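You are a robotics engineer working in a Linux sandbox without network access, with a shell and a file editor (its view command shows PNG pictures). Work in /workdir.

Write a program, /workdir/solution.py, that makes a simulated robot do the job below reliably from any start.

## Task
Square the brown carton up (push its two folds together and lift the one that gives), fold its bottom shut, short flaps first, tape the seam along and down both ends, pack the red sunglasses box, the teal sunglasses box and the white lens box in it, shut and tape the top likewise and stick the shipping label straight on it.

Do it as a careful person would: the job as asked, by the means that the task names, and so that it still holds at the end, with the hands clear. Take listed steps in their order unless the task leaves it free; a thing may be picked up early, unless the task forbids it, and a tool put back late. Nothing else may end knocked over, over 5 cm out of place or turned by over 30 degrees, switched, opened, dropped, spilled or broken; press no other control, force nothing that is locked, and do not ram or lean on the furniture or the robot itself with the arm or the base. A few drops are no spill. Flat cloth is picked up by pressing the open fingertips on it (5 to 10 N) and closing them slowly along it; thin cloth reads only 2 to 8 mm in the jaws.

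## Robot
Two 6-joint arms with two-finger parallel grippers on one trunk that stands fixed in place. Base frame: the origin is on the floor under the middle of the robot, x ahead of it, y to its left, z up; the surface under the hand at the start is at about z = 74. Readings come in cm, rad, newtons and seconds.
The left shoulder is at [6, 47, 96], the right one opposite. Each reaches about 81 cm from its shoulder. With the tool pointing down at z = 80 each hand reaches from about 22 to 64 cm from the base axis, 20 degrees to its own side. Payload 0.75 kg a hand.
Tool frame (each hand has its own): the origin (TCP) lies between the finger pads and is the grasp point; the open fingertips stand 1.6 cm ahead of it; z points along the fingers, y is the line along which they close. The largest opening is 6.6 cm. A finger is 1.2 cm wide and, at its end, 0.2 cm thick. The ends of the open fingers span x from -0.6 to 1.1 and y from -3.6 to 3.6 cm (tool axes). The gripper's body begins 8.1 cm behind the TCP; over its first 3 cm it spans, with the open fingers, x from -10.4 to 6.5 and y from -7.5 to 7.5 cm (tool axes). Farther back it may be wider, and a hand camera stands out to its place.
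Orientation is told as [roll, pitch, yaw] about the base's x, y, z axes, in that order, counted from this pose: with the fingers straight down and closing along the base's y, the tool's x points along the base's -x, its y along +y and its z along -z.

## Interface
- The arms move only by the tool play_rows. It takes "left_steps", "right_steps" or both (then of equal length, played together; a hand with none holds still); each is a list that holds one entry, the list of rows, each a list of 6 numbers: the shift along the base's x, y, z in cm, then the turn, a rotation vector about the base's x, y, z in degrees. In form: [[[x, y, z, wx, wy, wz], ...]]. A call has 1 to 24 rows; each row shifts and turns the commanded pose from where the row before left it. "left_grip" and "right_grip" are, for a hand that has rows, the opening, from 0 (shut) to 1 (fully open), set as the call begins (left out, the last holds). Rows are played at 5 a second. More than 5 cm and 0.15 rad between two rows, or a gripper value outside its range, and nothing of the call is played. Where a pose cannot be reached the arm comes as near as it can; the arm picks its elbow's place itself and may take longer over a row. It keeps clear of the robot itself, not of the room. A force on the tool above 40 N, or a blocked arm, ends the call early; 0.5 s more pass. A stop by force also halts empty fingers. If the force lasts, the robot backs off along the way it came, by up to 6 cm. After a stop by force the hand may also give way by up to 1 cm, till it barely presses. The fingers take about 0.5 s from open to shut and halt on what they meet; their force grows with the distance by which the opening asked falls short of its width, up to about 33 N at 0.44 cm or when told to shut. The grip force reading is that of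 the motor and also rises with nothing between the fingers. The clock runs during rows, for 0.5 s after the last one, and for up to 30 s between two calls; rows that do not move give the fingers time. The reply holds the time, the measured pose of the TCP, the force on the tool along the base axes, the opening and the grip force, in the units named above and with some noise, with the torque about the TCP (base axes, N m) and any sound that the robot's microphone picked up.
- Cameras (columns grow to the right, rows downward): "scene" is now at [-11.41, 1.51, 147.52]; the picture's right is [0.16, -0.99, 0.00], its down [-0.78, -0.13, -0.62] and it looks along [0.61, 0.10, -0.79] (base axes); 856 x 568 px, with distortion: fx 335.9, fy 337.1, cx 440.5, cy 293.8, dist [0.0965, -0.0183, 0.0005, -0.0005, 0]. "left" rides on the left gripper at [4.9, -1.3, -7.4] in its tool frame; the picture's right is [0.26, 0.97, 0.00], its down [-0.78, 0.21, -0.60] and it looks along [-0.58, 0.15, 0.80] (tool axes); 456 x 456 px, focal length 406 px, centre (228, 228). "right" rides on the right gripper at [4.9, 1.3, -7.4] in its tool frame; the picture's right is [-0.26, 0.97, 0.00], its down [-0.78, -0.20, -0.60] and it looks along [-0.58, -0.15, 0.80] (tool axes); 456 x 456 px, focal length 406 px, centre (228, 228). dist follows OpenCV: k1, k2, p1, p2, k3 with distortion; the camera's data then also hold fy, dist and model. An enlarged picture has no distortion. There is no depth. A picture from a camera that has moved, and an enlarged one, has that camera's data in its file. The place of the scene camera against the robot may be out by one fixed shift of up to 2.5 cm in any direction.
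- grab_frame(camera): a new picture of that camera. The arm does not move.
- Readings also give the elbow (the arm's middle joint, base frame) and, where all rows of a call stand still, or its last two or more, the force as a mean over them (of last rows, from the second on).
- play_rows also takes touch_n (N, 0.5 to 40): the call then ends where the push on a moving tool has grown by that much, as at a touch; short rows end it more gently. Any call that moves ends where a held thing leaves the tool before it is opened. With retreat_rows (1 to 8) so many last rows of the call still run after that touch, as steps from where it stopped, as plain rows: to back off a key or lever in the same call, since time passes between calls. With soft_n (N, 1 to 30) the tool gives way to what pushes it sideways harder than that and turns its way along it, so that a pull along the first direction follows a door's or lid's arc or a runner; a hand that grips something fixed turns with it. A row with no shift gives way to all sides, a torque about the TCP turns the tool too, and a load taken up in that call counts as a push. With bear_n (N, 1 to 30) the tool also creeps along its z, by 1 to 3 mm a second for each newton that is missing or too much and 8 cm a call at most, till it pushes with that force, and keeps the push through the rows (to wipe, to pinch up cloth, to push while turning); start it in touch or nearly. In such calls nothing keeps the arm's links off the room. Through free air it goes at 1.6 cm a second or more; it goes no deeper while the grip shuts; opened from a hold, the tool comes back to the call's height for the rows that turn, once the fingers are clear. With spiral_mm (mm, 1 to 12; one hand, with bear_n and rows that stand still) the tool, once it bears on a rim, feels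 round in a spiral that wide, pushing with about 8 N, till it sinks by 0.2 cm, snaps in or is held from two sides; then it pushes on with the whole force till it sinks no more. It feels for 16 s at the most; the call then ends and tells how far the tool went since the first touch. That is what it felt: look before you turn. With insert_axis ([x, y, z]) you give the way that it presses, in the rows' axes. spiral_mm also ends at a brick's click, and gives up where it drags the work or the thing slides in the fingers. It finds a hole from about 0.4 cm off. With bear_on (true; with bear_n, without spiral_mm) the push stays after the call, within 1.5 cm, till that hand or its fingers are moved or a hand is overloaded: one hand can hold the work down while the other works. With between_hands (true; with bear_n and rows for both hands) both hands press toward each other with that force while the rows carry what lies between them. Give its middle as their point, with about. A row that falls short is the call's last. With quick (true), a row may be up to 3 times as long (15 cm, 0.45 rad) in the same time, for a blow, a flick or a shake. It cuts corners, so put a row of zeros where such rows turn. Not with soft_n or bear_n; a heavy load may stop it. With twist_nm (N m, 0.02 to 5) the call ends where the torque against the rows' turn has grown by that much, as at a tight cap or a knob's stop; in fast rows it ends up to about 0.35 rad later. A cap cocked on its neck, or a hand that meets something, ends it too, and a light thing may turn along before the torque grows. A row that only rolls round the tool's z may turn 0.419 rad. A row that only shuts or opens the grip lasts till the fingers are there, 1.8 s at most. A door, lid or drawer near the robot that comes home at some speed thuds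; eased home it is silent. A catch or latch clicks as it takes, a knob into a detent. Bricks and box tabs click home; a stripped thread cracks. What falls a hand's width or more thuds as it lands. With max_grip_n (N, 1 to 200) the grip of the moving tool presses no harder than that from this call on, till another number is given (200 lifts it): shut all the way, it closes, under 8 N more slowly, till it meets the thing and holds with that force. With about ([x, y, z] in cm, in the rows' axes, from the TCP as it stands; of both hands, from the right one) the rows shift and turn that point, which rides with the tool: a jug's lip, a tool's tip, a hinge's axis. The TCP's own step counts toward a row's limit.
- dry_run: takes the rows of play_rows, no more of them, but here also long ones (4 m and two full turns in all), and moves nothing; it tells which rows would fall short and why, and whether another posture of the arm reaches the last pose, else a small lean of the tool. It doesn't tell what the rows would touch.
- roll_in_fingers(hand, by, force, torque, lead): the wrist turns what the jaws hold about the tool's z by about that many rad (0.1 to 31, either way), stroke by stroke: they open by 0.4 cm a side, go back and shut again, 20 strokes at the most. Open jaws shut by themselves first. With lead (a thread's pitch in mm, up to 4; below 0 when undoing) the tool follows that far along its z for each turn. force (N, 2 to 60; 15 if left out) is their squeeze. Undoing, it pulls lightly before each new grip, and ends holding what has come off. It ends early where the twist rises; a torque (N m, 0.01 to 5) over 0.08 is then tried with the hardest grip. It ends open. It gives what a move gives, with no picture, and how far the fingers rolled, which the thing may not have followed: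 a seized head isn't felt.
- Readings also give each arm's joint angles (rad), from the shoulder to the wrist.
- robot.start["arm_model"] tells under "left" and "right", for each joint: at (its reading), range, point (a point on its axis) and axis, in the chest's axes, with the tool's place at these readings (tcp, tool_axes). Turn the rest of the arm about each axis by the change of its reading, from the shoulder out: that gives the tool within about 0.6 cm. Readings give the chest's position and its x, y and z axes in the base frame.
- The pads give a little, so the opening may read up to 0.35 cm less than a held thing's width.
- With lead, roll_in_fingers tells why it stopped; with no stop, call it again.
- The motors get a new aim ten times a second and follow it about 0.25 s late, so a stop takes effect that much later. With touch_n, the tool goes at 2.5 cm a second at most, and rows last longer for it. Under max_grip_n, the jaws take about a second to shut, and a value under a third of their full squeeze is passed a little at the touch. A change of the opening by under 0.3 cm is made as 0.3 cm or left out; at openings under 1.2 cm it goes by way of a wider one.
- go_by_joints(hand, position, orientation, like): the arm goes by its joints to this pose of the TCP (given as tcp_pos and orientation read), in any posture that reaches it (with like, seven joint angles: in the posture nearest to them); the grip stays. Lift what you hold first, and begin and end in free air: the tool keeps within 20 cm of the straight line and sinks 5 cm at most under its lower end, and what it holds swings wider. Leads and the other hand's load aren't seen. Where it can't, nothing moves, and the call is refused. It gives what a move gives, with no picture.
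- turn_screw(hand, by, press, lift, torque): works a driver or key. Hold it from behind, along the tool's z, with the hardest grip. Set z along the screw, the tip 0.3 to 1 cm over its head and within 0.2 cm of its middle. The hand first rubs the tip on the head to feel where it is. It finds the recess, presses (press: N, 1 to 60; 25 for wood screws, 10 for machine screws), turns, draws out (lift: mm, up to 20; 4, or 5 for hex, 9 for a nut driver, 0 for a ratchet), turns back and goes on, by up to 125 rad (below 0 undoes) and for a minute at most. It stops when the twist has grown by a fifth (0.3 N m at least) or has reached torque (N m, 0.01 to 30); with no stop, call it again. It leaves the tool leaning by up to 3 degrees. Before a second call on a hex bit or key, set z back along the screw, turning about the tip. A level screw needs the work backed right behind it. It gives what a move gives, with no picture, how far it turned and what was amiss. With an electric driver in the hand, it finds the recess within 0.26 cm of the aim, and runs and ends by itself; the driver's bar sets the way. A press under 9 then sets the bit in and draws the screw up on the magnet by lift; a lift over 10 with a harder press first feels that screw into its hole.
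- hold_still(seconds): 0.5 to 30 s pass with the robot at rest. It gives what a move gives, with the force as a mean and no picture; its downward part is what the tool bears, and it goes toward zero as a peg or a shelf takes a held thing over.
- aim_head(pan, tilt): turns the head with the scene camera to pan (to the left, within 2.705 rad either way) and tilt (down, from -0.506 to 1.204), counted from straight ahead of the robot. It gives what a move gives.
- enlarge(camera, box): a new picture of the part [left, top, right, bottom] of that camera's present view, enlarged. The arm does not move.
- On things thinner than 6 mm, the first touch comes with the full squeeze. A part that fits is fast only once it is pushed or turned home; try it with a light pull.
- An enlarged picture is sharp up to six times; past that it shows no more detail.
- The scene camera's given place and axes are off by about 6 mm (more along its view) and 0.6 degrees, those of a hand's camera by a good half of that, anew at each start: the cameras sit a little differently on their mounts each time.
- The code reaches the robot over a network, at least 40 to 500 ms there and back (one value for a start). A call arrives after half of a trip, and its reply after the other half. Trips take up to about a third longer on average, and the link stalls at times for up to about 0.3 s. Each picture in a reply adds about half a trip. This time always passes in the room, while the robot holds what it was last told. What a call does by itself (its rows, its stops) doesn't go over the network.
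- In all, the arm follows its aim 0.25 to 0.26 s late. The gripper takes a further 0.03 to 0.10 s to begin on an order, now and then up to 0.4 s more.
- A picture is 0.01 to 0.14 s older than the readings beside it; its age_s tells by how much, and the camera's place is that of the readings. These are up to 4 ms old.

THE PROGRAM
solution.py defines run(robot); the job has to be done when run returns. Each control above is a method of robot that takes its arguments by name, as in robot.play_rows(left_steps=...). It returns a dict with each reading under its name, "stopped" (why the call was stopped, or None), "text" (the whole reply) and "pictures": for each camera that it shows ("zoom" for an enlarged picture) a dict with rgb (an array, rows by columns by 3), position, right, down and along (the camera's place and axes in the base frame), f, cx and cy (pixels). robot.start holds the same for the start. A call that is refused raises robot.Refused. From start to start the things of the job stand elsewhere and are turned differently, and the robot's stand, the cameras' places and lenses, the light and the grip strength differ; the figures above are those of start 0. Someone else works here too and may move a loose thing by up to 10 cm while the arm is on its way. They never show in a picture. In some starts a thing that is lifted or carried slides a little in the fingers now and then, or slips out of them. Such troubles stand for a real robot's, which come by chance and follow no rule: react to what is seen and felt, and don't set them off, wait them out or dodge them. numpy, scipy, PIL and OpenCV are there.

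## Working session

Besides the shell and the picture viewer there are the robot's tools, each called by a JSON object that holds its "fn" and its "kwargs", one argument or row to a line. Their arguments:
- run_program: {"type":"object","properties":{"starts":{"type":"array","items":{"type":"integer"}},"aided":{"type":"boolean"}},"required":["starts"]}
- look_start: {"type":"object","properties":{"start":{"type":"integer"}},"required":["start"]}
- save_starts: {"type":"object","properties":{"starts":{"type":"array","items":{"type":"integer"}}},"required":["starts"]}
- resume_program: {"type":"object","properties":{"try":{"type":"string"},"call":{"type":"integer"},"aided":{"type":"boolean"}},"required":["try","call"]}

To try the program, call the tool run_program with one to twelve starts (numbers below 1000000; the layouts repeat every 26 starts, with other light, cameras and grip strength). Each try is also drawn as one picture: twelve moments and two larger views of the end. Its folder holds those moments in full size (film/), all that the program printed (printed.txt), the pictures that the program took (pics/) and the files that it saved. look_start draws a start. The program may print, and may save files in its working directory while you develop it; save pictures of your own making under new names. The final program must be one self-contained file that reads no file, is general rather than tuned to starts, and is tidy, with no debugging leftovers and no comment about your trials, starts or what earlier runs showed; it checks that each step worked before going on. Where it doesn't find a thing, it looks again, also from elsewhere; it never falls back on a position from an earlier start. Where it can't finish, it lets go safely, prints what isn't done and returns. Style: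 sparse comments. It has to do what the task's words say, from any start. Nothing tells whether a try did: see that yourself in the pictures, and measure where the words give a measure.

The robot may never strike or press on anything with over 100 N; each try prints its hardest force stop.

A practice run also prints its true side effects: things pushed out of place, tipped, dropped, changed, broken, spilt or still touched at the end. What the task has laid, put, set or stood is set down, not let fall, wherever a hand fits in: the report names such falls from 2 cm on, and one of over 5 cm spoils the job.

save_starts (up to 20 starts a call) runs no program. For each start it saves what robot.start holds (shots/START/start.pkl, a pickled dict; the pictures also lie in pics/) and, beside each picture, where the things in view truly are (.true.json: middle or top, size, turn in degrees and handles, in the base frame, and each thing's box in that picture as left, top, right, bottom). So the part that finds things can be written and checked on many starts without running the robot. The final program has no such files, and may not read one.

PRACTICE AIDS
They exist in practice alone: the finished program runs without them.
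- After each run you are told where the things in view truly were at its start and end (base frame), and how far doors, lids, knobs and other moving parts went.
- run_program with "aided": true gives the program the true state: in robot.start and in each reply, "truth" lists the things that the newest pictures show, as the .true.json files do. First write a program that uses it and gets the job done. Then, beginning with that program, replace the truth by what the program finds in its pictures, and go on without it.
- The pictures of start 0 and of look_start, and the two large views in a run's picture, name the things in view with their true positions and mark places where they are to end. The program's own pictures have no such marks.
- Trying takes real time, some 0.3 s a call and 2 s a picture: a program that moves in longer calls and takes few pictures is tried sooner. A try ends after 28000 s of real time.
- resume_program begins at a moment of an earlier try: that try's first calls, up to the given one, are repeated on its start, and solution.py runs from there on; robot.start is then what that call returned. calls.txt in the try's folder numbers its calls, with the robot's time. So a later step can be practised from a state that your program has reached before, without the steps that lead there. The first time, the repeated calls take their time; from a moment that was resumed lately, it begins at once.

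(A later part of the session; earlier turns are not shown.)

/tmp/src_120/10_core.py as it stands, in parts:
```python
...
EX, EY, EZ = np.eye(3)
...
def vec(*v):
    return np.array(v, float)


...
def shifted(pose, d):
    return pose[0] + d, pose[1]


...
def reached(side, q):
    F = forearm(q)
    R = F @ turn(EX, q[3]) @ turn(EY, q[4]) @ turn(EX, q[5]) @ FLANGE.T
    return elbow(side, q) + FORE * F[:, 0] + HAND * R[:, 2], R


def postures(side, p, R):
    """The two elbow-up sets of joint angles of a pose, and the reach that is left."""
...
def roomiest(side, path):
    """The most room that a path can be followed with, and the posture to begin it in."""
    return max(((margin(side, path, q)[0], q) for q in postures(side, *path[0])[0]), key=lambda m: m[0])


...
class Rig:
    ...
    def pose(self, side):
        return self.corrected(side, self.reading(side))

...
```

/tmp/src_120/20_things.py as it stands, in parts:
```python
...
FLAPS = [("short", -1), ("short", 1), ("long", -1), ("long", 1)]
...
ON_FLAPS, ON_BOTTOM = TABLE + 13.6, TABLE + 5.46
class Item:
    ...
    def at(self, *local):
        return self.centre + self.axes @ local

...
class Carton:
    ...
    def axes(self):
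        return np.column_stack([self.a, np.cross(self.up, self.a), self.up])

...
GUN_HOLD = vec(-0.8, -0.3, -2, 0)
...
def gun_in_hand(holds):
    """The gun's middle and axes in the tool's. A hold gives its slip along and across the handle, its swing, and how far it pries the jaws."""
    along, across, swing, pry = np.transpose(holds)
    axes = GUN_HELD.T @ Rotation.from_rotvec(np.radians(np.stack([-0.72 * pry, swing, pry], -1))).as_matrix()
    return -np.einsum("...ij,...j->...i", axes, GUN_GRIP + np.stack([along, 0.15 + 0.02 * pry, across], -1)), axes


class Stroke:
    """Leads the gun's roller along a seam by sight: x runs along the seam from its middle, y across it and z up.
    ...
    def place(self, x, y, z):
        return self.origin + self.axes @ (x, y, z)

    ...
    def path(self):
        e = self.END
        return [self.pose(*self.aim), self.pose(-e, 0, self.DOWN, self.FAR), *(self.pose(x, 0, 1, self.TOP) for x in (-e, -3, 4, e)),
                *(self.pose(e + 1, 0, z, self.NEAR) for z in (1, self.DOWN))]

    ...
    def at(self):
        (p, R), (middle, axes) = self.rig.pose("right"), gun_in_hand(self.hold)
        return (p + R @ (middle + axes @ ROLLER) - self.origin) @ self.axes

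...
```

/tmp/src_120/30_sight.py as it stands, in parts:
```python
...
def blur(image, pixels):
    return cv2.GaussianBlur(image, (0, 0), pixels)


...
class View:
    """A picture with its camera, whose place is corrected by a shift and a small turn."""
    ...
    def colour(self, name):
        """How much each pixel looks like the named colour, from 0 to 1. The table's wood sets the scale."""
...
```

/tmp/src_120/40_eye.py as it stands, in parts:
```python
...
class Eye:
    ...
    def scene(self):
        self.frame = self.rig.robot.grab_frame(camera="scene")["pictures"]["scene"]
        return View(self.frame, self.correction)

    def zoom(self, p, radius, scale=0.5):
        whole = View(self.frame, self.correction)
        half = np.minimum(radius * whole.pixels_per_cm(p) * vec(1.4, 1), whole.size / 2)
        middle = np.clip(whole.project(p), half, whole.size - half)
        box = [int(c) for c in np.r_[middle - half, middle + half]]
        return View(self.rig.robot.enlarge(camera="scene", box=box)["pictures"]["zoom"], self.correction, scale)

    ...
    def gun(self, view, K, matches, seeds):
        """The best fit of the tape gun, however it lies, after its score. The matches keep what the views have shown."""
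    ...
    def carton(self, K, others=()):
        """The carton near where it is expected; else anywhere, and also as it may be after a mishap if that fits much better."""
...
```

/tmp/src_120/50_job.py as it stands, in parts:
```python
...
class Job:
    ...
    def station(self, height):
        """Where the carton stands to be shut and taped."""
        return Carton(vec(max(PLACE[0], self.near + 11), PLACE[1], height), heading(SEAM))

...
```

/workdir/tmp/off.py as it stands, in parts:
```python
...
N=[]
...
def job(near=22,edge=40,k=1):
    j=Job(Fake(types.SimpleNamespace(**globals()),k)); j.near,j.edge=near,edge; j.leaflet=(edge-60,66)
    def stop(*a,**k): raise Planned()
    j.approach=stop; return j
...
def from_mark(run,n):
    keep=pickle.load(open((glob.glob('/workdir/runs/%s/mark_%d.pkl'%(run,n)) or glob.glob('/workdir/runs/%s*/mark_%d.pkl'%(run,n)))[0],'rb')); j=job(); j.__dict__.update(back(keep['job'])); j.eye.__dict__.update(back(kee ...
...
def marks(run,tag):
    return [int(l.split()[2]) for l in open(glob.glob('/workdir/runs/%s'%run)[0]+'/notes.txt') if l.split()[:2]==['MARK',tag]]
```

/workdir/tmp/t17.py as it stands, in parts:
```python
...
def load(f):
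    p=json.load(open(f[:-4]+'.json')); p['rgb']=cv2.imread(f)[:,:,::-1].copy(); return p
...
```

```bash
cd /workdir && grep -h "in hand" runs/11[034]_start*/notes.txt | sed 's/.*in hand \[ */ /' | awk '{printf "%s ",$1}'; echo; cat > tmp/t20.py <<'E'
__name__='x'
exec(open('/workdir/tmp/t17.py').read())
import itertools
j=from_mark('114_start100',marks('114_start100','stick')[0]); print(j.eye.correction)
def zooms(run):
    d='/workdir/runs/'+run
    z=sorted(glob.glob(d+'/pics/*zoom.png'),key=lambda f:int(os.path.basename(f).split('_')[0]))
    return dict(zip([int(l.split()[0]) for l in open(d+'/calls.txt') if 'enlarge' in l],z))
E
cat > tmp/t21.py <<'E'
exec(open('/workdir/tmp/t20.py').read())
np.set_printoptions(precision=2)
z=zooms('120_start108'); j=job(18,26)
for c,hand in ((613,669),(780,839),(1054,1117)):
    v=View(load(z[c]),j.eye.correction,0.5); j.eye.zoom=lambda *a,**k:v
    K=j.station(ON_FLAPS); K.flaps=dict.fromkeys(FLAPS,90.); K=j.eye.carton(K); print(K.middle,K.yaw,K.flaps,N[-1])
    s=Stroke(j.eye,K); way,across,_=s.axes.T; v=View(load(z[c+1]),j.eye.correction,0.5); h=View(load('runs/120_start108/pics/%d_right.png'%hand),j.eye.correction)
    print(np.mean([v.at(v.colour('orange'), np.array([s.place(x,0,0) for x in range(-11,12,2)]) + d * across) for d in np.linspace(-1.2, 1.2, 5)], axis=0))
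    for view,e in ((v,12.36),(h,-12.36)):
        log=np.log(blur(view.rgb,0.7)+4); pts=np.array([s.place(e,0,-d) for d in (1.4,3.1,5,8)])
        for ch in (log[...,1]-log[...,2],log[...,0]-log[...,1]):
            on,be=(np.mean([view.at(ch,pts+d*across) for d in ds],0) for ds in ((-1,0,1),(-5.5,-4.5,4.5,5.5))); print(e,on-be,end=' | ')
        print()
E
python3 tmp/t21.py; sed -n '/def zoom/,/def hand/p' src/40_eye.py; cat dev/lab4.py; cat dev/last2.py
```

```text
0. 0.08 0.21 -0.89 -0.61 -0.78 -0.29 -0.19 -0.11 -0.24 -0.85 -0.27 -0.27 0.85 -0.11 -0.65 -0.07 0.14 -1.24 -0.8 -0.22 0.14 0.25 -0.09 -1.17 -0.73 -0.66 -0.53 0.18 0.32 -0.08 -0.34 -0.97 
[ 0.5 -0.1  0.5 -0.1 -0.1  0.4]
[ 35.09 -12.54  87.6 ] 136.08825576713267 {('short', -1): 90.0, ('short', 1): 90.0, ('long', -1): 90.0, ('long', 1): 90.0} ('carton', 0.67)
[1. 1. 1. 1. 1. 1. 1. 1. 1. 1. 1. 1.]
12.36 [ 0.47  0.44  0.43 -0.  ] | 12.36 [ 0.15  0.15  0.14 -0.01] | 
-12.36 [0.36 0.64 0.41 0.41] | -12.36 [0.18 0.24 0.16 0.15] | 
[ 35.09 -12.89  87.6 ] 135.93804259598284 {('short', -1): 90.0, ('short', 1): 90.0, ('long', -1): 90.0, ('long', 1): 90.0} ('carton', 0.65)
[1. 1. 1. 1. 1. 1. 1. 1. 1. 1. 1. 1.]
12.36 [0.46 0.44 0.43 0.  ] | 12.36 [0.15 0.14 0.14 0.  ] | 
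-12.36 [0.31 0.35 0.42 0.47] | -12.36 [0.13 0.14 0.15 0.17] | 
[ 35.48 -14.2   87.6 ] 135.0563605143936 {('short', -1): 90.0, ('short', 1): 90.0, ('long', -1): 90.0, ('long', 1): 90.0} ('carton', 0.72)
[1. 1. 1. 1. 1. 1. 1. 1. 1. 1. 1. 1.]
12.36 [ 0.49  0.47  0.44 -0.  ] | 12.36 [0.15 0.15 0.15 0.01] | 
-12.36 [0.28 0.1  0.41 0.44] | -12.36 [0.13 0.05 0.14 0.16] | 
    def zoom(self, p, radius, scale=0.5):
        whole = View(self.frame, self.correction)
        half = np.minimum(radius * whole.pixels_per_cm(p) * vec(1.4, 1), whole.size / 2)
        middle = np.clip(whole.project(p), half, whole.size - half)
        box = [int(c) for c in np.r_[middle - half, middle + half]]
        return View(self.rig.robot.enlarge(camera="scene", box=box)["pictures"]["zoom"], self.correction, scale)

    def closer(self, view, p, radius):
        return self.zoom(p, radius) if view.whole else view

    def hand(self, side, scale=0.7):

VARIANTS = [(0.25, 0), (0.4, 0)]


def run(robot):
    global TWIST
    j = resumed(robot)
    rig = j.rig
    for more, TWIST in VARIANTS:
        K = j.look()
        stroke = Stroke(j.eye, K)
        j.find_gun(); j.take_gun()
        j.hold_seam(stroke)
        stroke.lay_on(j.keep_track())
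        path, end = stroke.path(), stroke.END
        j.enter("right", [shifted(path[0], vec(-10, -14, 0))] + path)
        rig.move({"right": path[0]}, speed=10)
        stroke.look()
        stroke.step(0, -6)
        stroke.go(-end - 2, stroke.DOWN, stroke.steepest())
        stroke.climb(more)
        stroke.step(-3, 3)
        rig.move({"right": path[0]}, speed=10)
        j.return_gun()
        way, across, _ = stroke.axes.T
        e = Carton.LONG + Carton.BOARD
        view = j.peek("right", stroke.place(-e, 0, -2), unit(EZ - way), 24)
        got = j.eye.tape_on_wall(view, [stroke.place(-e, 0, -z) for z in (1.4, 3.1, 5, 7, 9)], across)
        print("VARIANT", more, TWIST, got.astype(int), rig.robot.n)
        if got[:3].all():
            break
        rig.nudge("left", 8 * EZ, speed=6)
        j.carton.flaps = dict(zip(FLAPS, (86.0, 86.0, 55.0, 55.0)))
LAST = 4
```

```bash
cd /workdir && cat > tmp/t22.py <<'E'
exec(open('/workdir/tmp/t20.py').read())
for run in ('114_start102','114_start100','113_start84'):
    j=from_mark(run,marks(run,'tidy')[0]); K=j.carton; s=Stroke(j.eye,K); gun,at=j.gun_place
    print(run,'near',j.near,'edge',j.edge,j.leaflet,K.middle,'home',gun.centre,gun.yaw)
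    m,ax=gun_in_hand(GUN_HOLD)
    def show(p,R): print('   hand',p,'gun',p+R@m,'head dir',R@ax[:,0],'hub',R@ax[:,2])
    for x,r in ((8,52),(0,70),(-12,90)): show(*s.pose(x,0,9,r))
    b=roomiest('right',[shifted(at,15*EZ),at])[1]; a=[q for q in postures('right',*s.pose(-12,0,9,90))[0] if q[4]*b[4]>0][0]; print(a,b)
    for q in np.linspace(a,b,6)[1:]: show(*reached('right',q))
    print('  way in'); show(*shifted(s.path()[0],vec(-10,-14,0))); show(*s.path()[0])
E
python3 tmp/t22.py; sed -n '/def fit_gun/,/def gun(/p;/def behind/,/def [a-z]/p;/def table/,/def leaflet/p;/def spots/,/def [a-z]/p' src/40_eye.py; sed -n '/^class SkinMatch/,$p' src/30_sight.py; grep -h "leaflet" shots/*/pics/*scene.true.json shots/*/*.true.json 2>/dev/null | head -3; ls shots | head -30 | tr '\n' ' '
```

```text
[ 0.5 -0.1  0.5 -0.1 -0.1  0.4]
114_start102 near 20.5 edge 34.75 (-24.75, 48) [ 37.7 -16.5  87.6] home [ 41.1 -57.2  76.9] 7.832242565845803
   hand [ 24.8  -5.4 119.4] gun [ 27.7  -8.7 116.4] head dir [ 0.5 -0.4 -0.8] hub [-0.6 -0.8 -0. ]
   hand [ 35.7 -13.9 121.3] gun [ 37.7 -16.5 117.1] head dir [ 0.3 -0.2 -0.9] hub [-0.6 -0.8 -0. ]
   hand [ 50.4 -25.5 121.3] gun [ 51.2 -27.1 116.3] head dir [ 0. -0. -1.] hub [-0.6 -0.8 -0. ]
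[ 16.6   7.   61.8  24.   75.2 -33.8] [-36.5  -9.4 138.8  50.6  32.9  96.4]
   hand [ 52.7 -33.  115.7] gun [ 51.2 -32.9 110.6] head dir [-0.2  0.4 -0.9] hub [-0.9 -0.4  0.1]
   hand [ 52.6 -41.  109.8] gun [ 50.6 -38.3 105.8] head dir [-0.1  0.7 -0.7] hub [-0.9  0.1  0.4]
   hand [ 49.9 -48.8 103.8] gun [ 49.5 -44.  101.4] head dir [ 0.2  0.9 -0.4] hub [-0.6  0.4  0.7]
   hand [ 44.8 -55.3  97.6] gun [ 47.2 -50.7  96.8] head dir [ 0.7  0.7 -0.2] hub [-0.1  0.4  0.9]
   hand [ 37.4 -59.7  91.6] gun [ 42.2 -57.5  91.5] head dir [ 1.   0.1 -0.2] hub [0.2 0.  1. ]
  way in
   hand [ 46.7 -44.4 116.4] gun [ 46.7 -45.5 111.2] head dir [-0.1  0.1 -1. ] hub [-0.6 -0.8 -0. ]
   hand [ 56.7 -30.4 116.4] gun [ 56.7 -31.5 111.2] head dir [-0.1  0.1 -1. ] hub [-0.6 -0.8 -0. ]
114_start100 near 20.0 edge 35.25 (-32.25, 48) [ 37.4 -16.6  87.6] home [ 42.  -58.4  76.9] 3.234366125596921
   hand [ 25.4  -4.4 119.4] gun [ 28.1  -7.9 116.4] head dir [ 0.5 -0.4 -0.8] hub [-0.7 -0.7 -0. ]
   hand [ 35.6 -13.8 121.3] gun [ 37.3 -16.5 117.1] head dir [ 0.3 -0.2 -0.9] hub [-0.7 -0.7 -0. ]
   hand [ 49.4 -26.5 121.3] gun [ 49.9 -28.2 116.3] head dir [-0. -0. -1.] hub [-0.7 -0.7 -0. ]
[ 17.    2.8  67.3  21.1  72.2 -29.8] [-35.   -8.9 138.   49.1  29.5 102.6]
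   hand [ 51.7 -33.6 115.6] gun [ 50.3 -33.3 110.5] head dir [-0.2  0.4 -0.9] hub [-1.  -0.3  0.1]
   hand [ 51.9 -41.2 109.7] gun [ 50.1 -38.3 105.7] head dir [-0.1  0.7 -0.7] hub [-0.9  0.2  0.4]
   hand [ 49.7 -48.9 103.6] gun [ 49.6 -44.1 101.3] head dir [ 0.3  0.9 -0.4] hub [-0.6  0.5  0.7]
   hand [ 45.1 -55.6  97.6] gun [ 47.8 -51.1  96.8] head dir [ 0.8  0.6 -0.2] hub [-0.1  0.4  0.9]
   hand [ 38.1 -60.4  91.7] gun [ 43.1 -58.6  91.6] head dir [ 1.   0.1 -0.2] hub [0.2 0.  1. ]
  way in
   hand [ 45.2 -45.9 116.4] gun [ 45.1 -47.  111.2] head dir [-0.1  0.1 -1. ] hub [-0.7 -0.7 -0. ]
   hand [ 55.2 -31.9 116.4] gun [ 55.1 -33.  111.2] head dir [-0.1  0.1 -1. ] hub [-0.7 -0.7 -0. ]
113_start84 near 18.5 edge 45.5 (-11.0, 48) [ 35.9 -13.6  87.6] home [ 50.8 -43.2  76.9] 2.3799840816691074
   hand [ 23.2  -2.1 119.4] gun [ 26.1  -5.5 116.4] head dir [ 0.5 -0.4 -0.8] hub [-0.6 -0.8 -0. ]
   hand [ 33.9 -10.9 121.3] gun [ 35.8 -13.5 117.1] head dir [ 0.3 -0.2 -0.9] hub [-0.6 -0.8 -0. ]
   hand [ 48.4 -22.8 121.3] gun [ 49.1 -24.4 116.3] head dir [-0. -0. -1.] hub [-0.6 -0.8 -0. ]
[ 22.    4.4  65.3  20.   72.1 -28.1] [   7.7   -0.6  128.3  -32.6   19.5 -134.9]
   hand [ 51.8 -28.  114.5] gun [ 53.7 -31.  110.5] head dir [ 0.2 -0.3 -0.9] hub [-0.5 -0.8  0.2]
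   hand [ 53.1 -33.5 108.1] gun [ 56.2 -37.1 105.7] head dir [ 0.4 -0.6 -0.7] hub [-0.4 -0.8  0.4]
   hand [ 52.6 -38.5 102.2] gun [ 56.8 -41.6 101.4] head dir [ 0.6 -0.6 -0.4] hub [-0.2 -0.7  0.7]
   hand [ 50.6 -42.5  96.8] gun [ 55.6 -44.   96.9] head dir [ 0.8 -0.5 -0.2] hub [ 0.  -0.4  0.9]
   hand [ 47.  -45.   91.7] gun [ 52.3 -44.4  91.7] head dir [ 1.  -0.2 -0.2] hub [ 0.2 -0.   1. ]
  way in
   hand [ 44.5 -41.9 116.4] gun [ 44.5 -42.9 111.2] head dir [-0.1  0.1 -1. ] hub [-0.6 -0.8 -0. ]
   hand [ 54.5 -27.9 116.4] gun [ 54.5 -28.9 111.2] head dir [-0.1  0.1 -1. ] hub [-0.6 -0.8 -0. ]
    def table(self):
        """The table's near and left edge; the stand may hide the near one, so that is reckoned from the far one."""
        view = self.scene()
        xs, ys = np.arange(32, 106, 0.25), np.arange(-92, 58, 0.25)
        rows, columns, _ = view.index(np.stack(np.meshgrid(xs, ys, [TABLE], indexing="ij"), -1)[:, :, 0])
        log = np.log(blur(view.rgb, 0.7)[rows, columns] + 4)
        yellow = log[..., 1] - log[..., 2]

        def end(lines, places, least):
            step = np.median(np.clip(lines[:, :-4] - lines[:, 4:], -0.1, 0.1), axis=0) * (places[2:-2] > least)
            return places[2 + int(np.argmax(ndimage.gaussian_filter1d(step, 2)))]

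        self.edge = end((yellow + 0.3 * log[..., 1])[xs < 84], ys, 22)
        self.near = end(yellow.T[(ys > self.edge - 26) & (ys < self.edge - 2)], xs, 80) - TABLE_DEPTH
        return self.near, self.edge

    def leaflet(self):
    def spots(self, view, likeness, z, size, avoid=(), within=None):
        """The places over the table, at this height, where a patch of about this size stands out most."""
        xs, ys = np.arange(self.near - 8, self.near + 48, 0.5), np.arange(self.edge - 124, self.edge + 4, 0.5)
        places = np.stack(np.meshgrid(xs, ys, [z], indexing="ij"), -1)[:, :, 0]
        seen = view.at(likeness, places).astype(np.float32)
        for box in avoid:
            seen *= distance(places, box) > 0
        if within:
            seen *= distance(places, within) < 0
        peaks = sum(k * ndimage.gaussian_filter(seen, width * size, mode="constant") for k, width in ((1, 0.7), (-0.7, 2.2)))
        tops = np.argwhere((peaks == ndimage.maximum_filter(peaks, int(2 * size))) & (peaks > max(0.08, 0.4 * peaks.max())))
        return [places[i, j] for i, j in sorted(tops, key=lambda t: -peaks[tuple(t)])[:8]]

    def sheet(self, view, p, yaw):
    def behind(self, view, K):
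        """What the arms and the standing carton hide."""
        mask = self.arms(view).astype(np.uint8)
        for m, u, v in self.shape(K)(self.row(K)[None])[0][0] if K.corner > 14 else ():
            cv2.fillConvexPoly(mask, view.project(np.array([m + u + v, m + u - v, m - u - v, m - u + v])).astype(np.int32), 1)
        return mask > 0

    @staticmethod
    def fit_gun(match, p, rest):
    def fit_gun(match, p, rest):
        gun = resting_gun(p, 0, *rest)

        def shape(q):
            turns = Rotation.from_euler("z", q[:, 2:], degrees=True).as_matrix()
            return np.c_[q[:, :2], np.full(len(q), gun.centre[2])] - 3.8 * turns[:, :, 0], turns @ gun.axes

        q, score, share = match.search(shape, (p[0], p[1], 0), (4.5, 4.5, 110), 4000)
        return score, share, resting_gun(shape(q[None])[0][0], wrap(q[2]), *rest)

    def gun(self, view, K, matches, seeds):
class SkinMatch(Match):
    """Fits the red and the orange parts of the gun, as far as its side plate leaves them in view, to this view and to earlier ones.

    A shape gives its middle and axes."""
    PLATE_Z, PLATE_EDGES = -2.8, np.array([(-1, 0, 4.0), (0, 1, 2.0), (0.66, 0.75, 5.6), (-0.12, -0.99, 4.3)])

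    def __init__(self, view, near, hidden, earlier=()):
        colours = np.dstack([view.colour(name) for name in ("reddish", "orange")])
        colours = (2 * colours - 1 + 0.6 * colours[..., ::-1]) * ~hidden[..., None]
        self.view, self.open, self.earlier = view, ~hidden, list(earlier)
        self.levels = [blur(colours, reach * view.pixels_per_cm(near)) for reach in (0.9, 0.55, 0.35)]

    def agreement(self, middles, axes, level):
        points, normals = (GUN_SKIN[:, i:i + 3] @ axes.transpose(0, 2, 1) for i in (0, 3))
        rays = self.view.origin - middles
        rows, columns, seen = self.view.index(points + middles[:, None])
        way = np.einsum("ni,nij->nj", rays, axes)[:, None]
        crossing = GUN_SKIN[:, :2] + (self.PLATE_Z - GUN_SKIN[:, 2:3]) / np.minimum(way[..., 2:], -1e-3) * way[..., :2]
        seen &= (crossing @ self.PLATE_EDGES[:, :2].T > self.PLATE_EDGES[:, 2]).any(2) & self.open[rows, columns]
        areas = np.maximum((normals * rays[:, None]).sum(2), 0) / np.linalg.norm(rays, axis=1)[:, None] * seen
        return (self.levels[level][rows, columns, GUN_SKIN[:, 6].astype(int)] * areas).sum(1), areas.sum(1)

    def score(self, shape, q, level):
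        found, area = np.sum([match.agreement(*shape(q), level) for match in self.earlier + [self]], axis=0)
        return found, found / (area + 10)
{"time_s": 0.0, "things": [{"name": "red sunglasses box", "centre": [45.2, 10.1, 76.1], "size": [16.0, 5.4, 4.2], "yaw": 15.0, "tilt": 0, "foot_top_z": [74.0, 78.2], "box": [429, 336, 458, 401]}, {"name": "brown carton inside", "top": [47.2, -18.4, 82.8], "size": [22.8, 15.8], "yaw": -101.0}, {"name": "teal sunglasses box", "centre": [38.7, 22.8, 76.1], "size": [16.0, 5.4, 4.2], "yaw": 147.0, "tilt": 0, "foot_top_z": [74.0, 78.2], "box": [350, 351, 418, 417]}, {"name": "white lens box", "centre": [49.7, -1.1, 76.0], "size": [7.0, 5.0, 4.0], "yaw": 169.0, "tilt": 0, "foot_top_z": [74.0, 78.0], "box": [475, 341, 502, 377]}, {"name": "shipping label", "centre": [64.7, 10.0, 81.5], "size": [7.6, 11.4, 0.0], "yaw": -74.0, "tilt": 0, "foot_top_z": [81.4, 81.6], "box": [442, 301, 469, 314]}, {"name": "brown carton back bottom flap", "centre": [39.2, -34.2, 75.2], "handles": [[35.0, -37.4, 75.2]], "moves": "turns", "axis": [-0.19, -0.98, 0.0], "pivot": [43.4, -35.0, 75.2], "now": 0.0, "shut_open": [90.0, 0.0], "box": [579, 388, 706, 461]}, {"name": "brown carton back wall", "centre": [48.4, -35.9, 75.2], "moves": "turns", "axis": [-0.98, 0.19, 0.0], "pivot": [46.1, -47.7, 75.0], "now": 178.0, "shut_open": [90.0, 0.0], "box": [580, 355, 701, 424]}, {"name": "brown carton front bottom flap", "centre": [42.4, -17.5, 74.2], "handles": [[39.7, -13.0, 74.2]], "moves": "turns", "axis": [0.19, 0.98, 0.0], "pivot": [46.6, -18.3, 74.2], "now": 0.0, "shut_open": [90.0, 0.0], "box": [503, 388, 611, 433]}, {"name": "brown carton left bottom flap", "centre": [43.4, -14.1, 74.9], "handles": [[39.5, -16.2, 75.0]], "moves": "turns", "axis": [-0.19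, -0.98, 0.03], "pivot": [47.6, -14.9, 74.9], "now": 0.0, "shut_open": [90.0, 0.0], "box": [503, 367, 580, 417]}, {"name": "brown carton right bottom flap", "centre": [38.9, -37.7, 74.5], "handles": [[36.0, -34.4, 74.4]], "moves": "turns", "axis": [0.19, 0.98, -0.03], "pivot": [43.1, -38.5, 74.5], "now": -0.0, "shut_open": [90.0, 0.0], "box": [613, 431, 670, 449]}, {"name": "brown carton left wall", "centre": [52.2, -15.8, 74.9], "moves": "turns", "axis": [-0.98, 0.19, 0.0], "pivot": [50.6, -24.2, 75.0], "now": 2.0, "shut_open": [90.0, 0.0], "box": [509, 340, 584, 386]}, {"name": "brown carton back top flap", "centre": [57.6, -37.7, 75.2], "handles": [[61.0, -38.3, 75.2]], "moves": "turns", "axis": [0.19, 0.98, 0.0], "pivot": [53.4, -36.9, 75.2], "now": 0.0, "shut_open": [90.0, 0.0], "box": [584, 331, 691, 383]}, {"name": "brown carton front top flap", "centre": [60.8, -21.0, 74.2], "handles": [[64.2, -21.7, 74.2]], "moves": "turns", "axis": [-0.19, -0.98, 0.0], "pivot": [56.5, -20.2, 74.2], "now": 0.0, "shut_open": [90.0, 0.0], "box": [582, 334, 586, 355]}, {"name": "brown carton left top flap", "centre": [61.1, -17.5, 74.9], "handles": [[64.5, -18.1, 74.9]], "moves": "turns", "axis": [0.19, 0.98, -0.03], "pivot": [56.8, -16.7, 74.9], "now": 0.0, "shut_open": [90.0, 0.0], "box": [518, 318, 585, 355]}, {"name": "red tape gun", "centre": [47.7, -55.5, 76.9], "size": [30.7, 12.5, 5.8], "yaw": 5.0, "tilt": 0, "foot_top_z": [74.0, 79.8], "handles": [[38.5, -58.0, 76.9]], "box": [691, 338, 804, 476]}, {"name": "carton leaflet", "centre": [79.6, -33.8, 87.3], "size": [42.0, 19.3, 26.5], "yaw": -94.0, "tilt": 0, "foot_top_z": [74.0, 100.5], "box": [530, 202, 712, 335]}]}
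{"time_s": 0.0, "things": [{"name": "brown carton", "centre": [36.1, -19.7, 74.2], "size": [24.0, 10.1, 0.4], "yaw": -96.0, "tilt": 0, "foot_top_z": [74.0, 74.3]}, {"name": "red sunglasses box", "centre": [41.6, 1.4, 76.1], "size": [16.0, 5.4, 4.2], "yaw": -11.0, "tilt": 0, "foot_top_z": [74.0, 78.2], "box": [408, 291, 448, 363]}, {"name": "brown carton inside", "top": [31.7, -19.2, 82.8], "size": [22.8, 15.8], "yaw": -96.0}, {"name": "teal sunglasses box", "centre": [32.8, 22.2, 76.1], "size": [16.0, 5.4, 4.2], "yaw": 84.0, "tilt": 0, "foot_top_z": [74.0, 78.2], "box": [281, 338, 370, 380]}, {"name": "white lens box", "centre": [60.5, -5.2, 76.0], "size": [7.0, 5.0, 4.0], "yaw": 81.0, "tilt": 0, "foot_top_z": [74.0, 78.0], "box": [443, 252, 474, 279]}, {"name": "shipping label", "centre": [50.1, 18.3, 81.5], "size": [7.6, 11.4, 0.0], "yaw": -101.0, "tilt": 0, "foot_top_z": [81.4, 81.6], "box": [330, 259, 379, 301]}, {"name": "brown carton left wall", "centre": [36.5, -16.2, 74.9], "moves": "turns", "axis": [-0.99, 0.11, 0.0], "pivot": [35.6, -24.6, 75.0], "now": 2.0, "shut_open": [90.0, 0.0], "box": [468, 328, 552, 374]}, {"name": "brown carton left top flap", "centre": [45.4, -17.2, 74.9], "handles": [[48.9, -17.6, 74.9]], "moves": "turns", "axis": [0.11, 0.99, -0.03], "pivot": [41.1, -16.7, 74.9], "now": 0.0, "shut_open": [90.0, 0.0], "box": [474, 299, 548, 335]}, {"name": "brown carton left bottom flap", "centre": [27.6, -15.2, 74.9], "handles": [[23.8, -17.5, 75.0]], "moves": "turns", "axis": [-0.11, -0.99, 0.03], "pivot": [31.9, -15.7, 74.9], "now": 0.0, "shut_open": [90.0, 0.0], "box": [467, 365, 554, 413]}, {"name": "brown carton front top flap", "centre": [45.4, -20.7, 74.2], "handles": [[48.9, -21.1, 74.2]], "moves": "turns", "axis": [-0.11, -0.99, 0.0], "pivot":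 [41.1, -20.2, 74.2], "now": 0.0, "shut_open": [90.0, 0.0], "box": [476, 299, 551, 335]}, {"name": "brown carton front bottom flap", "centre": [26.8, -18.6, 74.2], "handles": [[23.8, -14.4, 74.2]], "moves": "turns", "axis": [0.11, 0.99, 0.0], "pivot": [31.1, -19.1, 74.2], "now": 0.0, "shut_open": [90.0, 0.0], "box": [467, 377, 577, 419]}, {"name": "brown carton back wall", "centre": [34.2, -36.6, 75.2], "moves": "turns", "axis": [-0.99, 0.11, 0.0], "pivot": [32.9, -48.5, 75.0], "now": 178.0, "shut_open": [90.0, 0.0], "box": [549, 334, 680, 392]}, {"name": "brown carton back top flap", "centre": [43.6, -37.6, 75.2], "handles": [[47.0, -38.0, 75.2]], "moves": "turns", "axis": [0.11, 0.99, 0.0], "pivot": [39.3, -37.1, 75.2], "now": 0.0, "shut_open": [90.0, 0.0], "box": [549, 304, 665, 347]}, {"name": "brown carton back bottom flap", "centre": [24.9, -35.5, 75.2], "handles": [[21.0, -39.0, 75.2]], "moves": "turns", "axis": [-0.11, -0.99, 0.0], "pivot": [29.2, -36.0, 75.2], "now": 0.0, "shut_open": [90.0, 0.0], "box": [553, 375, 688, 424]}, {"name": "label feeder", "centre": [52.7, 17.8, 77.7], "size": [12.0, 11.8, 7.5], "yaw": -101.0, "tilt": 0, "foot_top_z": [74.0, 81.5], "box": [326, 251, 394, 311]}, {"name": "carton leaflet", "centre": [76.3, -23.7, 87.3], "size": [42.0, 19.3, 26.5], "yaw": -88.0, "tilt": 0, "foot_top_z": [74.0, 100.5], "box": [447, 127, 629, 255]}]}
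{"time_s": 0.0, "things": [{"name": "red sunglasses box", "centre": [37.1, 0.4, 76.1], "size": [16.0, 5.4, 4.2], "yaw": -27.0, "tilt": 0, "foot_top_z": [74.0, 78.2], "box": [348, 347, 392, 416]}, {"name": "brown carton inside", "top": [36.0, -23.1, 82.8], "size": [22.8, 15.8], "yaw": -90.0}, {"name": "teal sunglasses box", "centre": [41.9, 16.7, 76.1], "size": [16.0, 5.4, 4.2], "yaw": -28.0, "tilt": 0, "foot_top_z": [74.0, 78.2], "box": [270, 349, 328, 421]}, {"name": "white lens box", "centre": [53.2, -1.4, 76.0], "size": [7.0, 5.0, 4.0], "yaw": 95.0, "tilt": 0, "foot_top_z": [74.0, 78.0], "box": [354, 316, 384, 345]}, {"name": "shipping label", "centre": [57.3, 12.8, 81.5], "size": [7.6, 11.4, 0.0], "yaw": -73.0, "tilt": 0, "foot_top_z": [81.4, 81.6], "box": [289, 301, 332, 340]}, {"name": "brown carton front top flap", "centre": [49.9, -23.2, 74.2], "handles": [[53.3, -23.2, 74.2]], "moves": "turns", "axis": [0.0, -1.0, 0.0], "pivot": [45.6, -23.2, 74.2], "now": 0.0, "shut_open": [90.0, 0.0], "box": [403, 309, 466, 341]}, {"name": "brown carton left wall", "centre": [40.5, -19.7, 74.9], "moves": "turns", "axis": [-1.0, 0.0, 0.0], "pivot": [40.5, -28.2, 75.0], "now": 2.0, "shut_open": [90.0, 0.0], "box": [409, 330, 479, 375]}, {"name": "brown carton left top flap", "centre": [49.5, -19.7, 74.9], "handles": [[53.0, -19.7, 74.9]], "moves": "turns", "axis": [0.0, 1.0, -0.03], "pivot": [45.2, -19.7, 74.9], "now": 0.0, "shut_open": [90.0, 0.0], "box": [404, 309, 465, 345]}, {"name": "brown carton back wall", "centre": [40.4, -40.2, 75.2], "moves": "turns", "axis": [-1.0, 0.0, 0.0], "pivot": [40.3, -52.2, 75.0], "now": 178.0, "shut_open": [90.0, 0.0], "box": [465, 309, 560, 358]}, {"name": "brown carton back top flap", "centre": [49.8, -40.2, 75.2], "handles": [[53.3, -40.2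, 75.2]], "moves": "turns", "axis": [0.0, 1.0, 0.0], "pivot": [45.5, -40.2, 75.2], "now": 0.0, "shut_open": [90.0, 0.0], "box": [457, 291, 538, 328]}, {"name": "brown carton front bottom flap", "centre": [31.1, -23.1, 74.2], "handles": [[27.6, -19.2, 74.2]], "moves": "turns", "axis": [0.0, 1.0, 0.0], "pivot": [35.4, -23.1, 74.2], "now": 0.0, "shut_open": [90.0, 0.0], "box": [421, 358, 518, 407]}, {"name": "brown carton left bottom flap", "centre": [31.5, -19.6, 74.9], "handles": [[28.0, -22.3, 75.0]], "moves": "turns", "axis": [0.0, -1.0, 0.03], "pivot": [35.8, -19.6, 74.9], "now": 0.0, "shut_open": [90.0, 0.0], "box": [419, 356, 492, 404]}, {"name": "brown carton back bottom flap", "centre": [31.0, -40.1, 75.2], "handles": [[27.5, -44.0, 75.2]], "moves": "turns", "axis": [0.0, -1.0, 0.0], "pivot": [35.3, -40.1, 75.2], "now": 0.0, "shut_open": [90.0, 0.0], "box": [481, 334, 577, 385]}, {"name": "carton leaflet", "centre": [75.2, -19.5, 87.3], "size": [42.0, 19.3, 26.5], "yaw": -91.0, "tilt": 0, "foot_top_z": [74.0, 100.5], "box": [329, 185, 478, 306]}, {"name": "label feeder", "centre": [59.8, 13.5, 77.7], "size": [12.0, 11.8, 7.5], "yaw": -73.0, "tilt": 0, "foot_top_z": [74.0, 81.5], "box": [278, 298, 341, 352]}, {"name": "red tape gun", "centre": [48.3, -63.4, 76.9], "size": [30.7, 12.5, 5.8], "yaw": 20.0, "tilt": 0, "foot_top_z": [74.0, 79.8], "handles": [[40.1, -68.3, 76.9]], "box": [538, 254, 622, 322]}]}
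0 1 10 11 12 2 3 4 5 6 7 8 9 
```

```bash
cd /workdir && sed -n '/^class Match/,/^class SkinMatch/p' src/30_sight.py; sed -n '/^def merit/,/^class Rig/p' src/10_core.py; sed -n '/^def arm_balls/,/^def [a-z]/p' src/10_core.py;  sed -n '/^class Item/,/^class Carton/p' src/20_things.py; grep -n "leaflet" src/*.py | cut -c1-150; python3 - <<'E'
import json,glob
for f in sorted(glob.glob('/workdir/shots/*/pics/*scene.true.json')):
    print(f.split('/')[3],[(t['centre'][:2],t['yaw']) for t in json.load(open(f))['things'] if 'leaflet' in t['name']],end='; ')
E
```

```text
class Match:
    """Fits shapes made of rectangles to the edges and the colour in a view."""
    ALONG = np.linspace(-0.84, 0.84, 6)
    SPOTS = np.vstack([np.c_[np.full(6, k), t] for t in [ALONG] for k in (-1, 1)] + [np.c_[t, np.full(6, k)] for t in [ALONG] for k in (-1, 1)]
                      + [list(product((-0.7, 0, 0.7), repeat=2))])

    def __init__(self, view, near, colour, weight, hidden, before=()):
        middle, _, half = STAND[0]
        self.view, self.cm = view, view.pixels_per_cm(near)
        self.before = np.reshape([(middle + half * EZ, half * EX, half * EY), *before], (1, -1, 3, 3))
        self.open = ~hidden
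        self.colour = weight * (2 * view.colour(colour) - 1)
        sharp = view.edges(1.4 * self.cm)
        self.levels = []
        for reach in (1.0, 0.45, 0.14):
            disc = cv2.getStructuringElement(cv2.MORPH_ELLIPSE, (2 * int(0.7 * reach * self.cm) + 1,) * 2)
            self.levels.append(np.array([blur(cv2.dilate(e, disc), 0.6 * reach * self.cm) for e in sharp]))

    def score(self, shape, q, level):
        """For each row of q: the length of edge that is found, less what is missing, plus the area in the right colour; and the share found."""
        panels, weights = shape(q)
        view, n = self.view, len(q)
        points = panels[:, :, None, 0] + self.SPOTS @ panels[:, :, 1:]
        frames = np.concatenate([panels, np.repeat(self.before, n, 0)], 1) - [view.origin, 0 * EZ, 0 * EZ]
        duals = np.linalg.inv(frames + 1e-4 * np.eye(3)).transpose(0, 2, 3, 1).reshape(n, 3, -1)
        depth, u, v = np.split((points.reshape(n, -1, 3) - view.origin).astype(np.float32) @ duals.astype(np.float32), 3, axis=2)
        behind = ((depth > 1.009) & (np.maximum(np.abs(u), np.abs(v)) < depth)).any(2).reshape(points.shape[:3])
        rows, columns, inside = view.index(points)
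        seen = inside & ~behind & self.open[rows, columns]
        sides = (view.project(panels[:, :, :1] + panels[:, :, 1:]) - view.project(panels[:, :, :1] - panels[:, :, 1:])) / self.cm
        area = np.abs(sides[..., 0, 0] * sides[..., 1, 1] - sides[..., 0, 1] * sides[..., 1, 0])
        sides = sides[:, :, [1, 1, 0, 0]]
        lengths = np.linalg.norm(sides, axis=3)
        lengths *= weights[:, :4] * (0.5 + 0.5 * ramp(area / (lengths.max(2) + 1e-6), 0, 0.9))[..., None]
        bins = np.rint(np.arctan2(sides[..., 1], sides[..., 0]) * 12 / np.pi).astype(int) % 12
        share = np.repeat(lengths / 6, 6, 2) * seen[..., :24]
        found = (self.levels[level][np.repeat(bins, 6, 2), rows[..., :24], columns[..., :24]] * share).sum((1, 2))
        coloured = ((self.colour[rows[..., 24:], columns[..., 24:]] * seen[..., 24:]).mean(2) * area) @ weights[:, 4]
        return found - 0.25 * share.sum((1, 2)) + coloured, found / (share.sum((1, 2)) + 1)

    def search(self, shape, guess, spread, samples=2500):
        """The best row near the guess, its score and the share of its edges that was found. Flaps don't shut by themselves."""
        dice, guess, spread = np.random.default_rng(0), vec(*guess), vec(*spread)
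        n, step = len(guess), vec(1, 1, 4, 5, 8, 8, 8, 8)[:len(guess)] * (spread > 0)

        def rate(q, level):
            doubt = np.log1p((((q - guess) / (spread + 1e-9)) ** 2)).sum(1) + np.maximum(q - guess - 12, 0)[:, 4:].sum(1)
            return np.concatenate([self.score(shape, q[i:i + 150], level)[0] for i in range(0, len(q), 150)]) - 1.5 * doubt

        def improve(q, level, size, count):
            trials = q[:, None] + size * step * dice.normal(size=(len(q), count, n)) * (dice.random((len(q), count, n)) < 0.5)
            trials[:, 0] = q
            return trials[np.arange(len(q)), rate(trials.reshape(-1, n), level).reshape(len(q), -1).argmax(1)]

        def sweep(q, level):
            for i in np.flatnonzero(spread[4:]) + 4:
                trials = np.repeat(q[:, None], 27, 1)
                trials[:, 1:, i] = np.arange(-20, 106, 5)
                q = trials[np.arange(len(q)), rate(trials.reshape(-1, n), level).reshape(len(q), -1).argmax(1)]
            return q

        def best(q, level, count):
            kept = []
            for row in q[np.argsort(-rate(q, level))[:200]]:
                if len(kept) < count and all((np.abs(row - k) > 1.2 * step + 1e-6).any() for k in kept):
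                    kept.append(row)
            return np.array(kept)

        q = guess + dice.uniform(-1, 1, (samples, n)) * spread * (np.arange(n) < 4) * np.linspace(0.3, 3, samples)[:, None] ** [1, 1, 0.6, 0.6, 0, 0, 0, 0][:n]
        q = best(q, 0, 8)
        for level, size, count in ((0, 1.2, 8), (0, 0.8, 5), (1, 0.5, 3), (1, 0.35, 2), (2, 0.2, 1), (2, 0.12, 1)):
            for _ in range(3):
                q = improve(q, level, size, 30)
            q = best(sweep(q, level) if size in (1.2, 0.5) else q, level, count)
        score, share = self.score(shape, q, 2)
        return q[0], score[0], share[0]


def ring(x, y, z, radius, count):
    return [(vec(x, y, z) + radius * heading(t), 3.14 * radius / count * heading(t + 90)) for t in np.linspace(0, 360, count, False)]


class GunMatch(Match):
    """Fits the rims of the roll, its hub and the roller, and the edge of the tape between them. A shape gives the gun's middle and axes."""
    PIECES = np.array(ring(3.8, 1, -2.4, 5.35, 32) + ring(3.8, 1, 2.4, 5.35, 32) + ring(3.8, 1, 2.4, 3.75, 24) + 2 * ring(14.2, -5.1, 2.5, 1.3, 12)
                      + [(p, vec(0.4, -0.8, 0)) for p in np.linspace((9.2, 2.1, 2.4), (12.8, -5.2, 2.4), 8)])
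    HUB = np.array(ring(3.8, 1, 2.4, 2.6, 12))[:, 0]

    def score(self, shape, q, level):
        middles, axes = shape(q)
        points, ways = np.einsum("nij,pkj->knpi", axes, self.PIECES)
        points += middles[:, None]
        rows, columns, seen = self.view.index(points)
        seen[:, :32] &= (np.cross(ways[:, :32], axes[:, None, :, 2]) * (self.view.origin - points[:, :32])).sum(2) > 0
        d = self.view.project(points + ways) - self.view.project(points - ways)
        share = np.linalg.norm(self.PIECES[:, 1], axis=1) * 2 * (seen & self.open[rows, columns])
        found = (self.levels[level][np.rint(np.arctan2(d[..., 1], d[..., 0]) * 12 / np.pi).astype(int) % 12, rows, columns] * share).sum(1)
        rows, columns, _ = self.view.index(middles[:, None] + self.HUB @ axes.transpose(0, 2, 1))
        return 2 * (found - 0.25 * share.sum(1)) + self.colour[rows, columns].sum(1), found / (share.sum(1) + 20)


class SkinMatch(Match):
def merit(side, path, blocks, gap=0.0, others=None, floor=-9.0):
    """How well a path suits an arm, up to 2: the lesser of its clearance and a tenth of its joints' room."""
    least = min(2.0, *(postures(side, p, R)[1] - 0.4 for p, R in path))
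    for i, (p, R) in enumerate(path):
        if least < floor:
            return least
        other = None if others is None else others[min(i, len(others) - 1)]
        least = min(least, clearance(arm_balls(side, p, R, gap), blocks, other))
    return least if least < floor else min(least, roomiest(side, path)[0] / 10)


def choose(side, options, blocks, gap=0.0, others=None):
    """Of the options (cost, path, anything), the one whose merit exceeds its cost most; its merit comes first."""
    best, score = None, -np.inf
    for option in sorted(options, key=lambda o: o[0]):
        if 2.0 - option[0] <= score:
            break
        m = merit(side, option[1], blocks, gap, others, score + option[0])
        if m - option[0] - 3 * (m < 0) > score:
            best, score = (m, *option[1:]), m - option[0] - 3 * (m < 0)
    return best


class Rig:
def arm_balls(side, p, R, gap=0.0, tips=False):
    """Hand and forearm as balls (x, y, z, radius); the last two centimetres of the fingers only with tips."""
    finger = [(0.3, 0.7)] * tips + [(3.2, 0.9), (5.3, 1.4), (7.6, 1.8)]
    hand = [(-0.1 * d, k * (gap / 2 + 0.8 * r), 1.6 - d, r) for k in (-1, 1) for d, r in finger]
    hand += [(x, y, -9.8, 1.8) for x in (-0.7, 0.7) for y in (-5.7, -2.9, 0, 2.9, 5.7)]
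    hand += [(x, y, -10.2, 2.0) for x in (-8.4, -5.4) for y in (-0.6, 0.6)]
    hand += [(4.9, -1.3 if side == "left" else 1.3, -8.0, 1.7), (0, 0, -13.5, 3.4), (0, 0, -17, 3.4), (0, 0, -20.5, 3.6)]
    balls = np.array(hand)
    balls[:, :3] = p + balls[:, :3] @ R.T
    fore = np.linspace(p - HAND * R[:, 2], elbow(side, postures(side, p, R)[0][0]), 6)[1:]
    return np.vstack([balls, np.c_[fore, np.full(5, 3.4)]])


def block(centre, axes, size):
class Item:
    """A thing that lies on the table."""

    def __init__(self, p, yaw, size):
        self.centre, self.yaw, self.size = level(p, TABLE + size[2] / 2), yaw, vec(*size)
        self.axes = turn(EZ, yaw)

    def at(self, *local):
        return self.centre + self.axes @ local

    def block(self, room=0.0):
        return block(self.centre, self.axes, self.size + vec(2 * room, 2 * room, 0))

    def blocks(self):
        return gun_blocks(self.centre, self.axes) if self.size[0] == GUN[0] else [self.block()]

    def grasps(self, skew=False):
        """Ways to take a box by its long sides: (cost, pose in its own axes). Skew ones reach farther, but hold it less exactly."""
        skews = list(product((0, -10, 10, -20, 20), (0, -12, 12))) if skew else [(0, 0)]
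        return [(abs(lean) / 50 + abs(aside) / 12 + abs(twist) / 15, tip(-0.2 * EZ, turn(EZ, twist) @ turn(EX, aside) @ leaning(flip, lean)))
                for flip in (0, 180) for lean in range(-50, 51, 10) for aside, twist in skews]

    def held(self, grasp, lift=0.0):
        return self.at(*grasp[0]) + lift * EZ, self.axes @ grasp[1]

    def balls(self, grasp):
        """The box as balls in the axes of the hand that holds it."""
        along = np.linspace(-1, 1, 5)[:, None] * EX * (self.size[0] / 2 - 2.4)
        return np.c_[(along - grasp[0]) @ grasp[1], np.full(5, 3.0)]

    def outline(self, room=0.0):
        x, y = self.size[:2] / 2 + room
        edge = [(t * x, k * y, 0) for t in np.linspace(-1, 1, 9) for k in (-1, 0, 1)]
        return self.centre + np.array(edge) @ self.axes.T


class Carton:
src/40_eye.py:118:    def leaflet(self):
src/40_eye.py:119:        """The leaflet's middle along the table, and the width that covers it with room for doubt."""
src/50_job.py:32:        self.near, self.edge, self.leaflet = 17.0, 40.0, (-20.0, 90.0)
src/50_job.py:41:        """All that the arms have to keep clear of: the stand, the leaflet, the wall with its shelf, and the things."""
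src/50_job.py:42:        found = [*STAND, block((self.near + 58.5, self.leaflet[0], TABLE + 8), turn(EY, 20), (21, self.leaflet[1], 34))]
src/80_run.py:45:        self.leaflet, self.packing_place = self.eye.leaflet(), next(self.packing_places())
0 []; 1 []; 10 []; 11 []; 12 []; 2 [([79.6, -33.8], -94.0)]; 3 [([76.3, -23.7], -88.0)]; 4 [([75.2, -19.5], -91.0)]; 5 []; 6 [([75.2, -10.9], -84.0)]; 7 []; 8 [([77.4, -37.8], -91.0)]; 9 []; 
```

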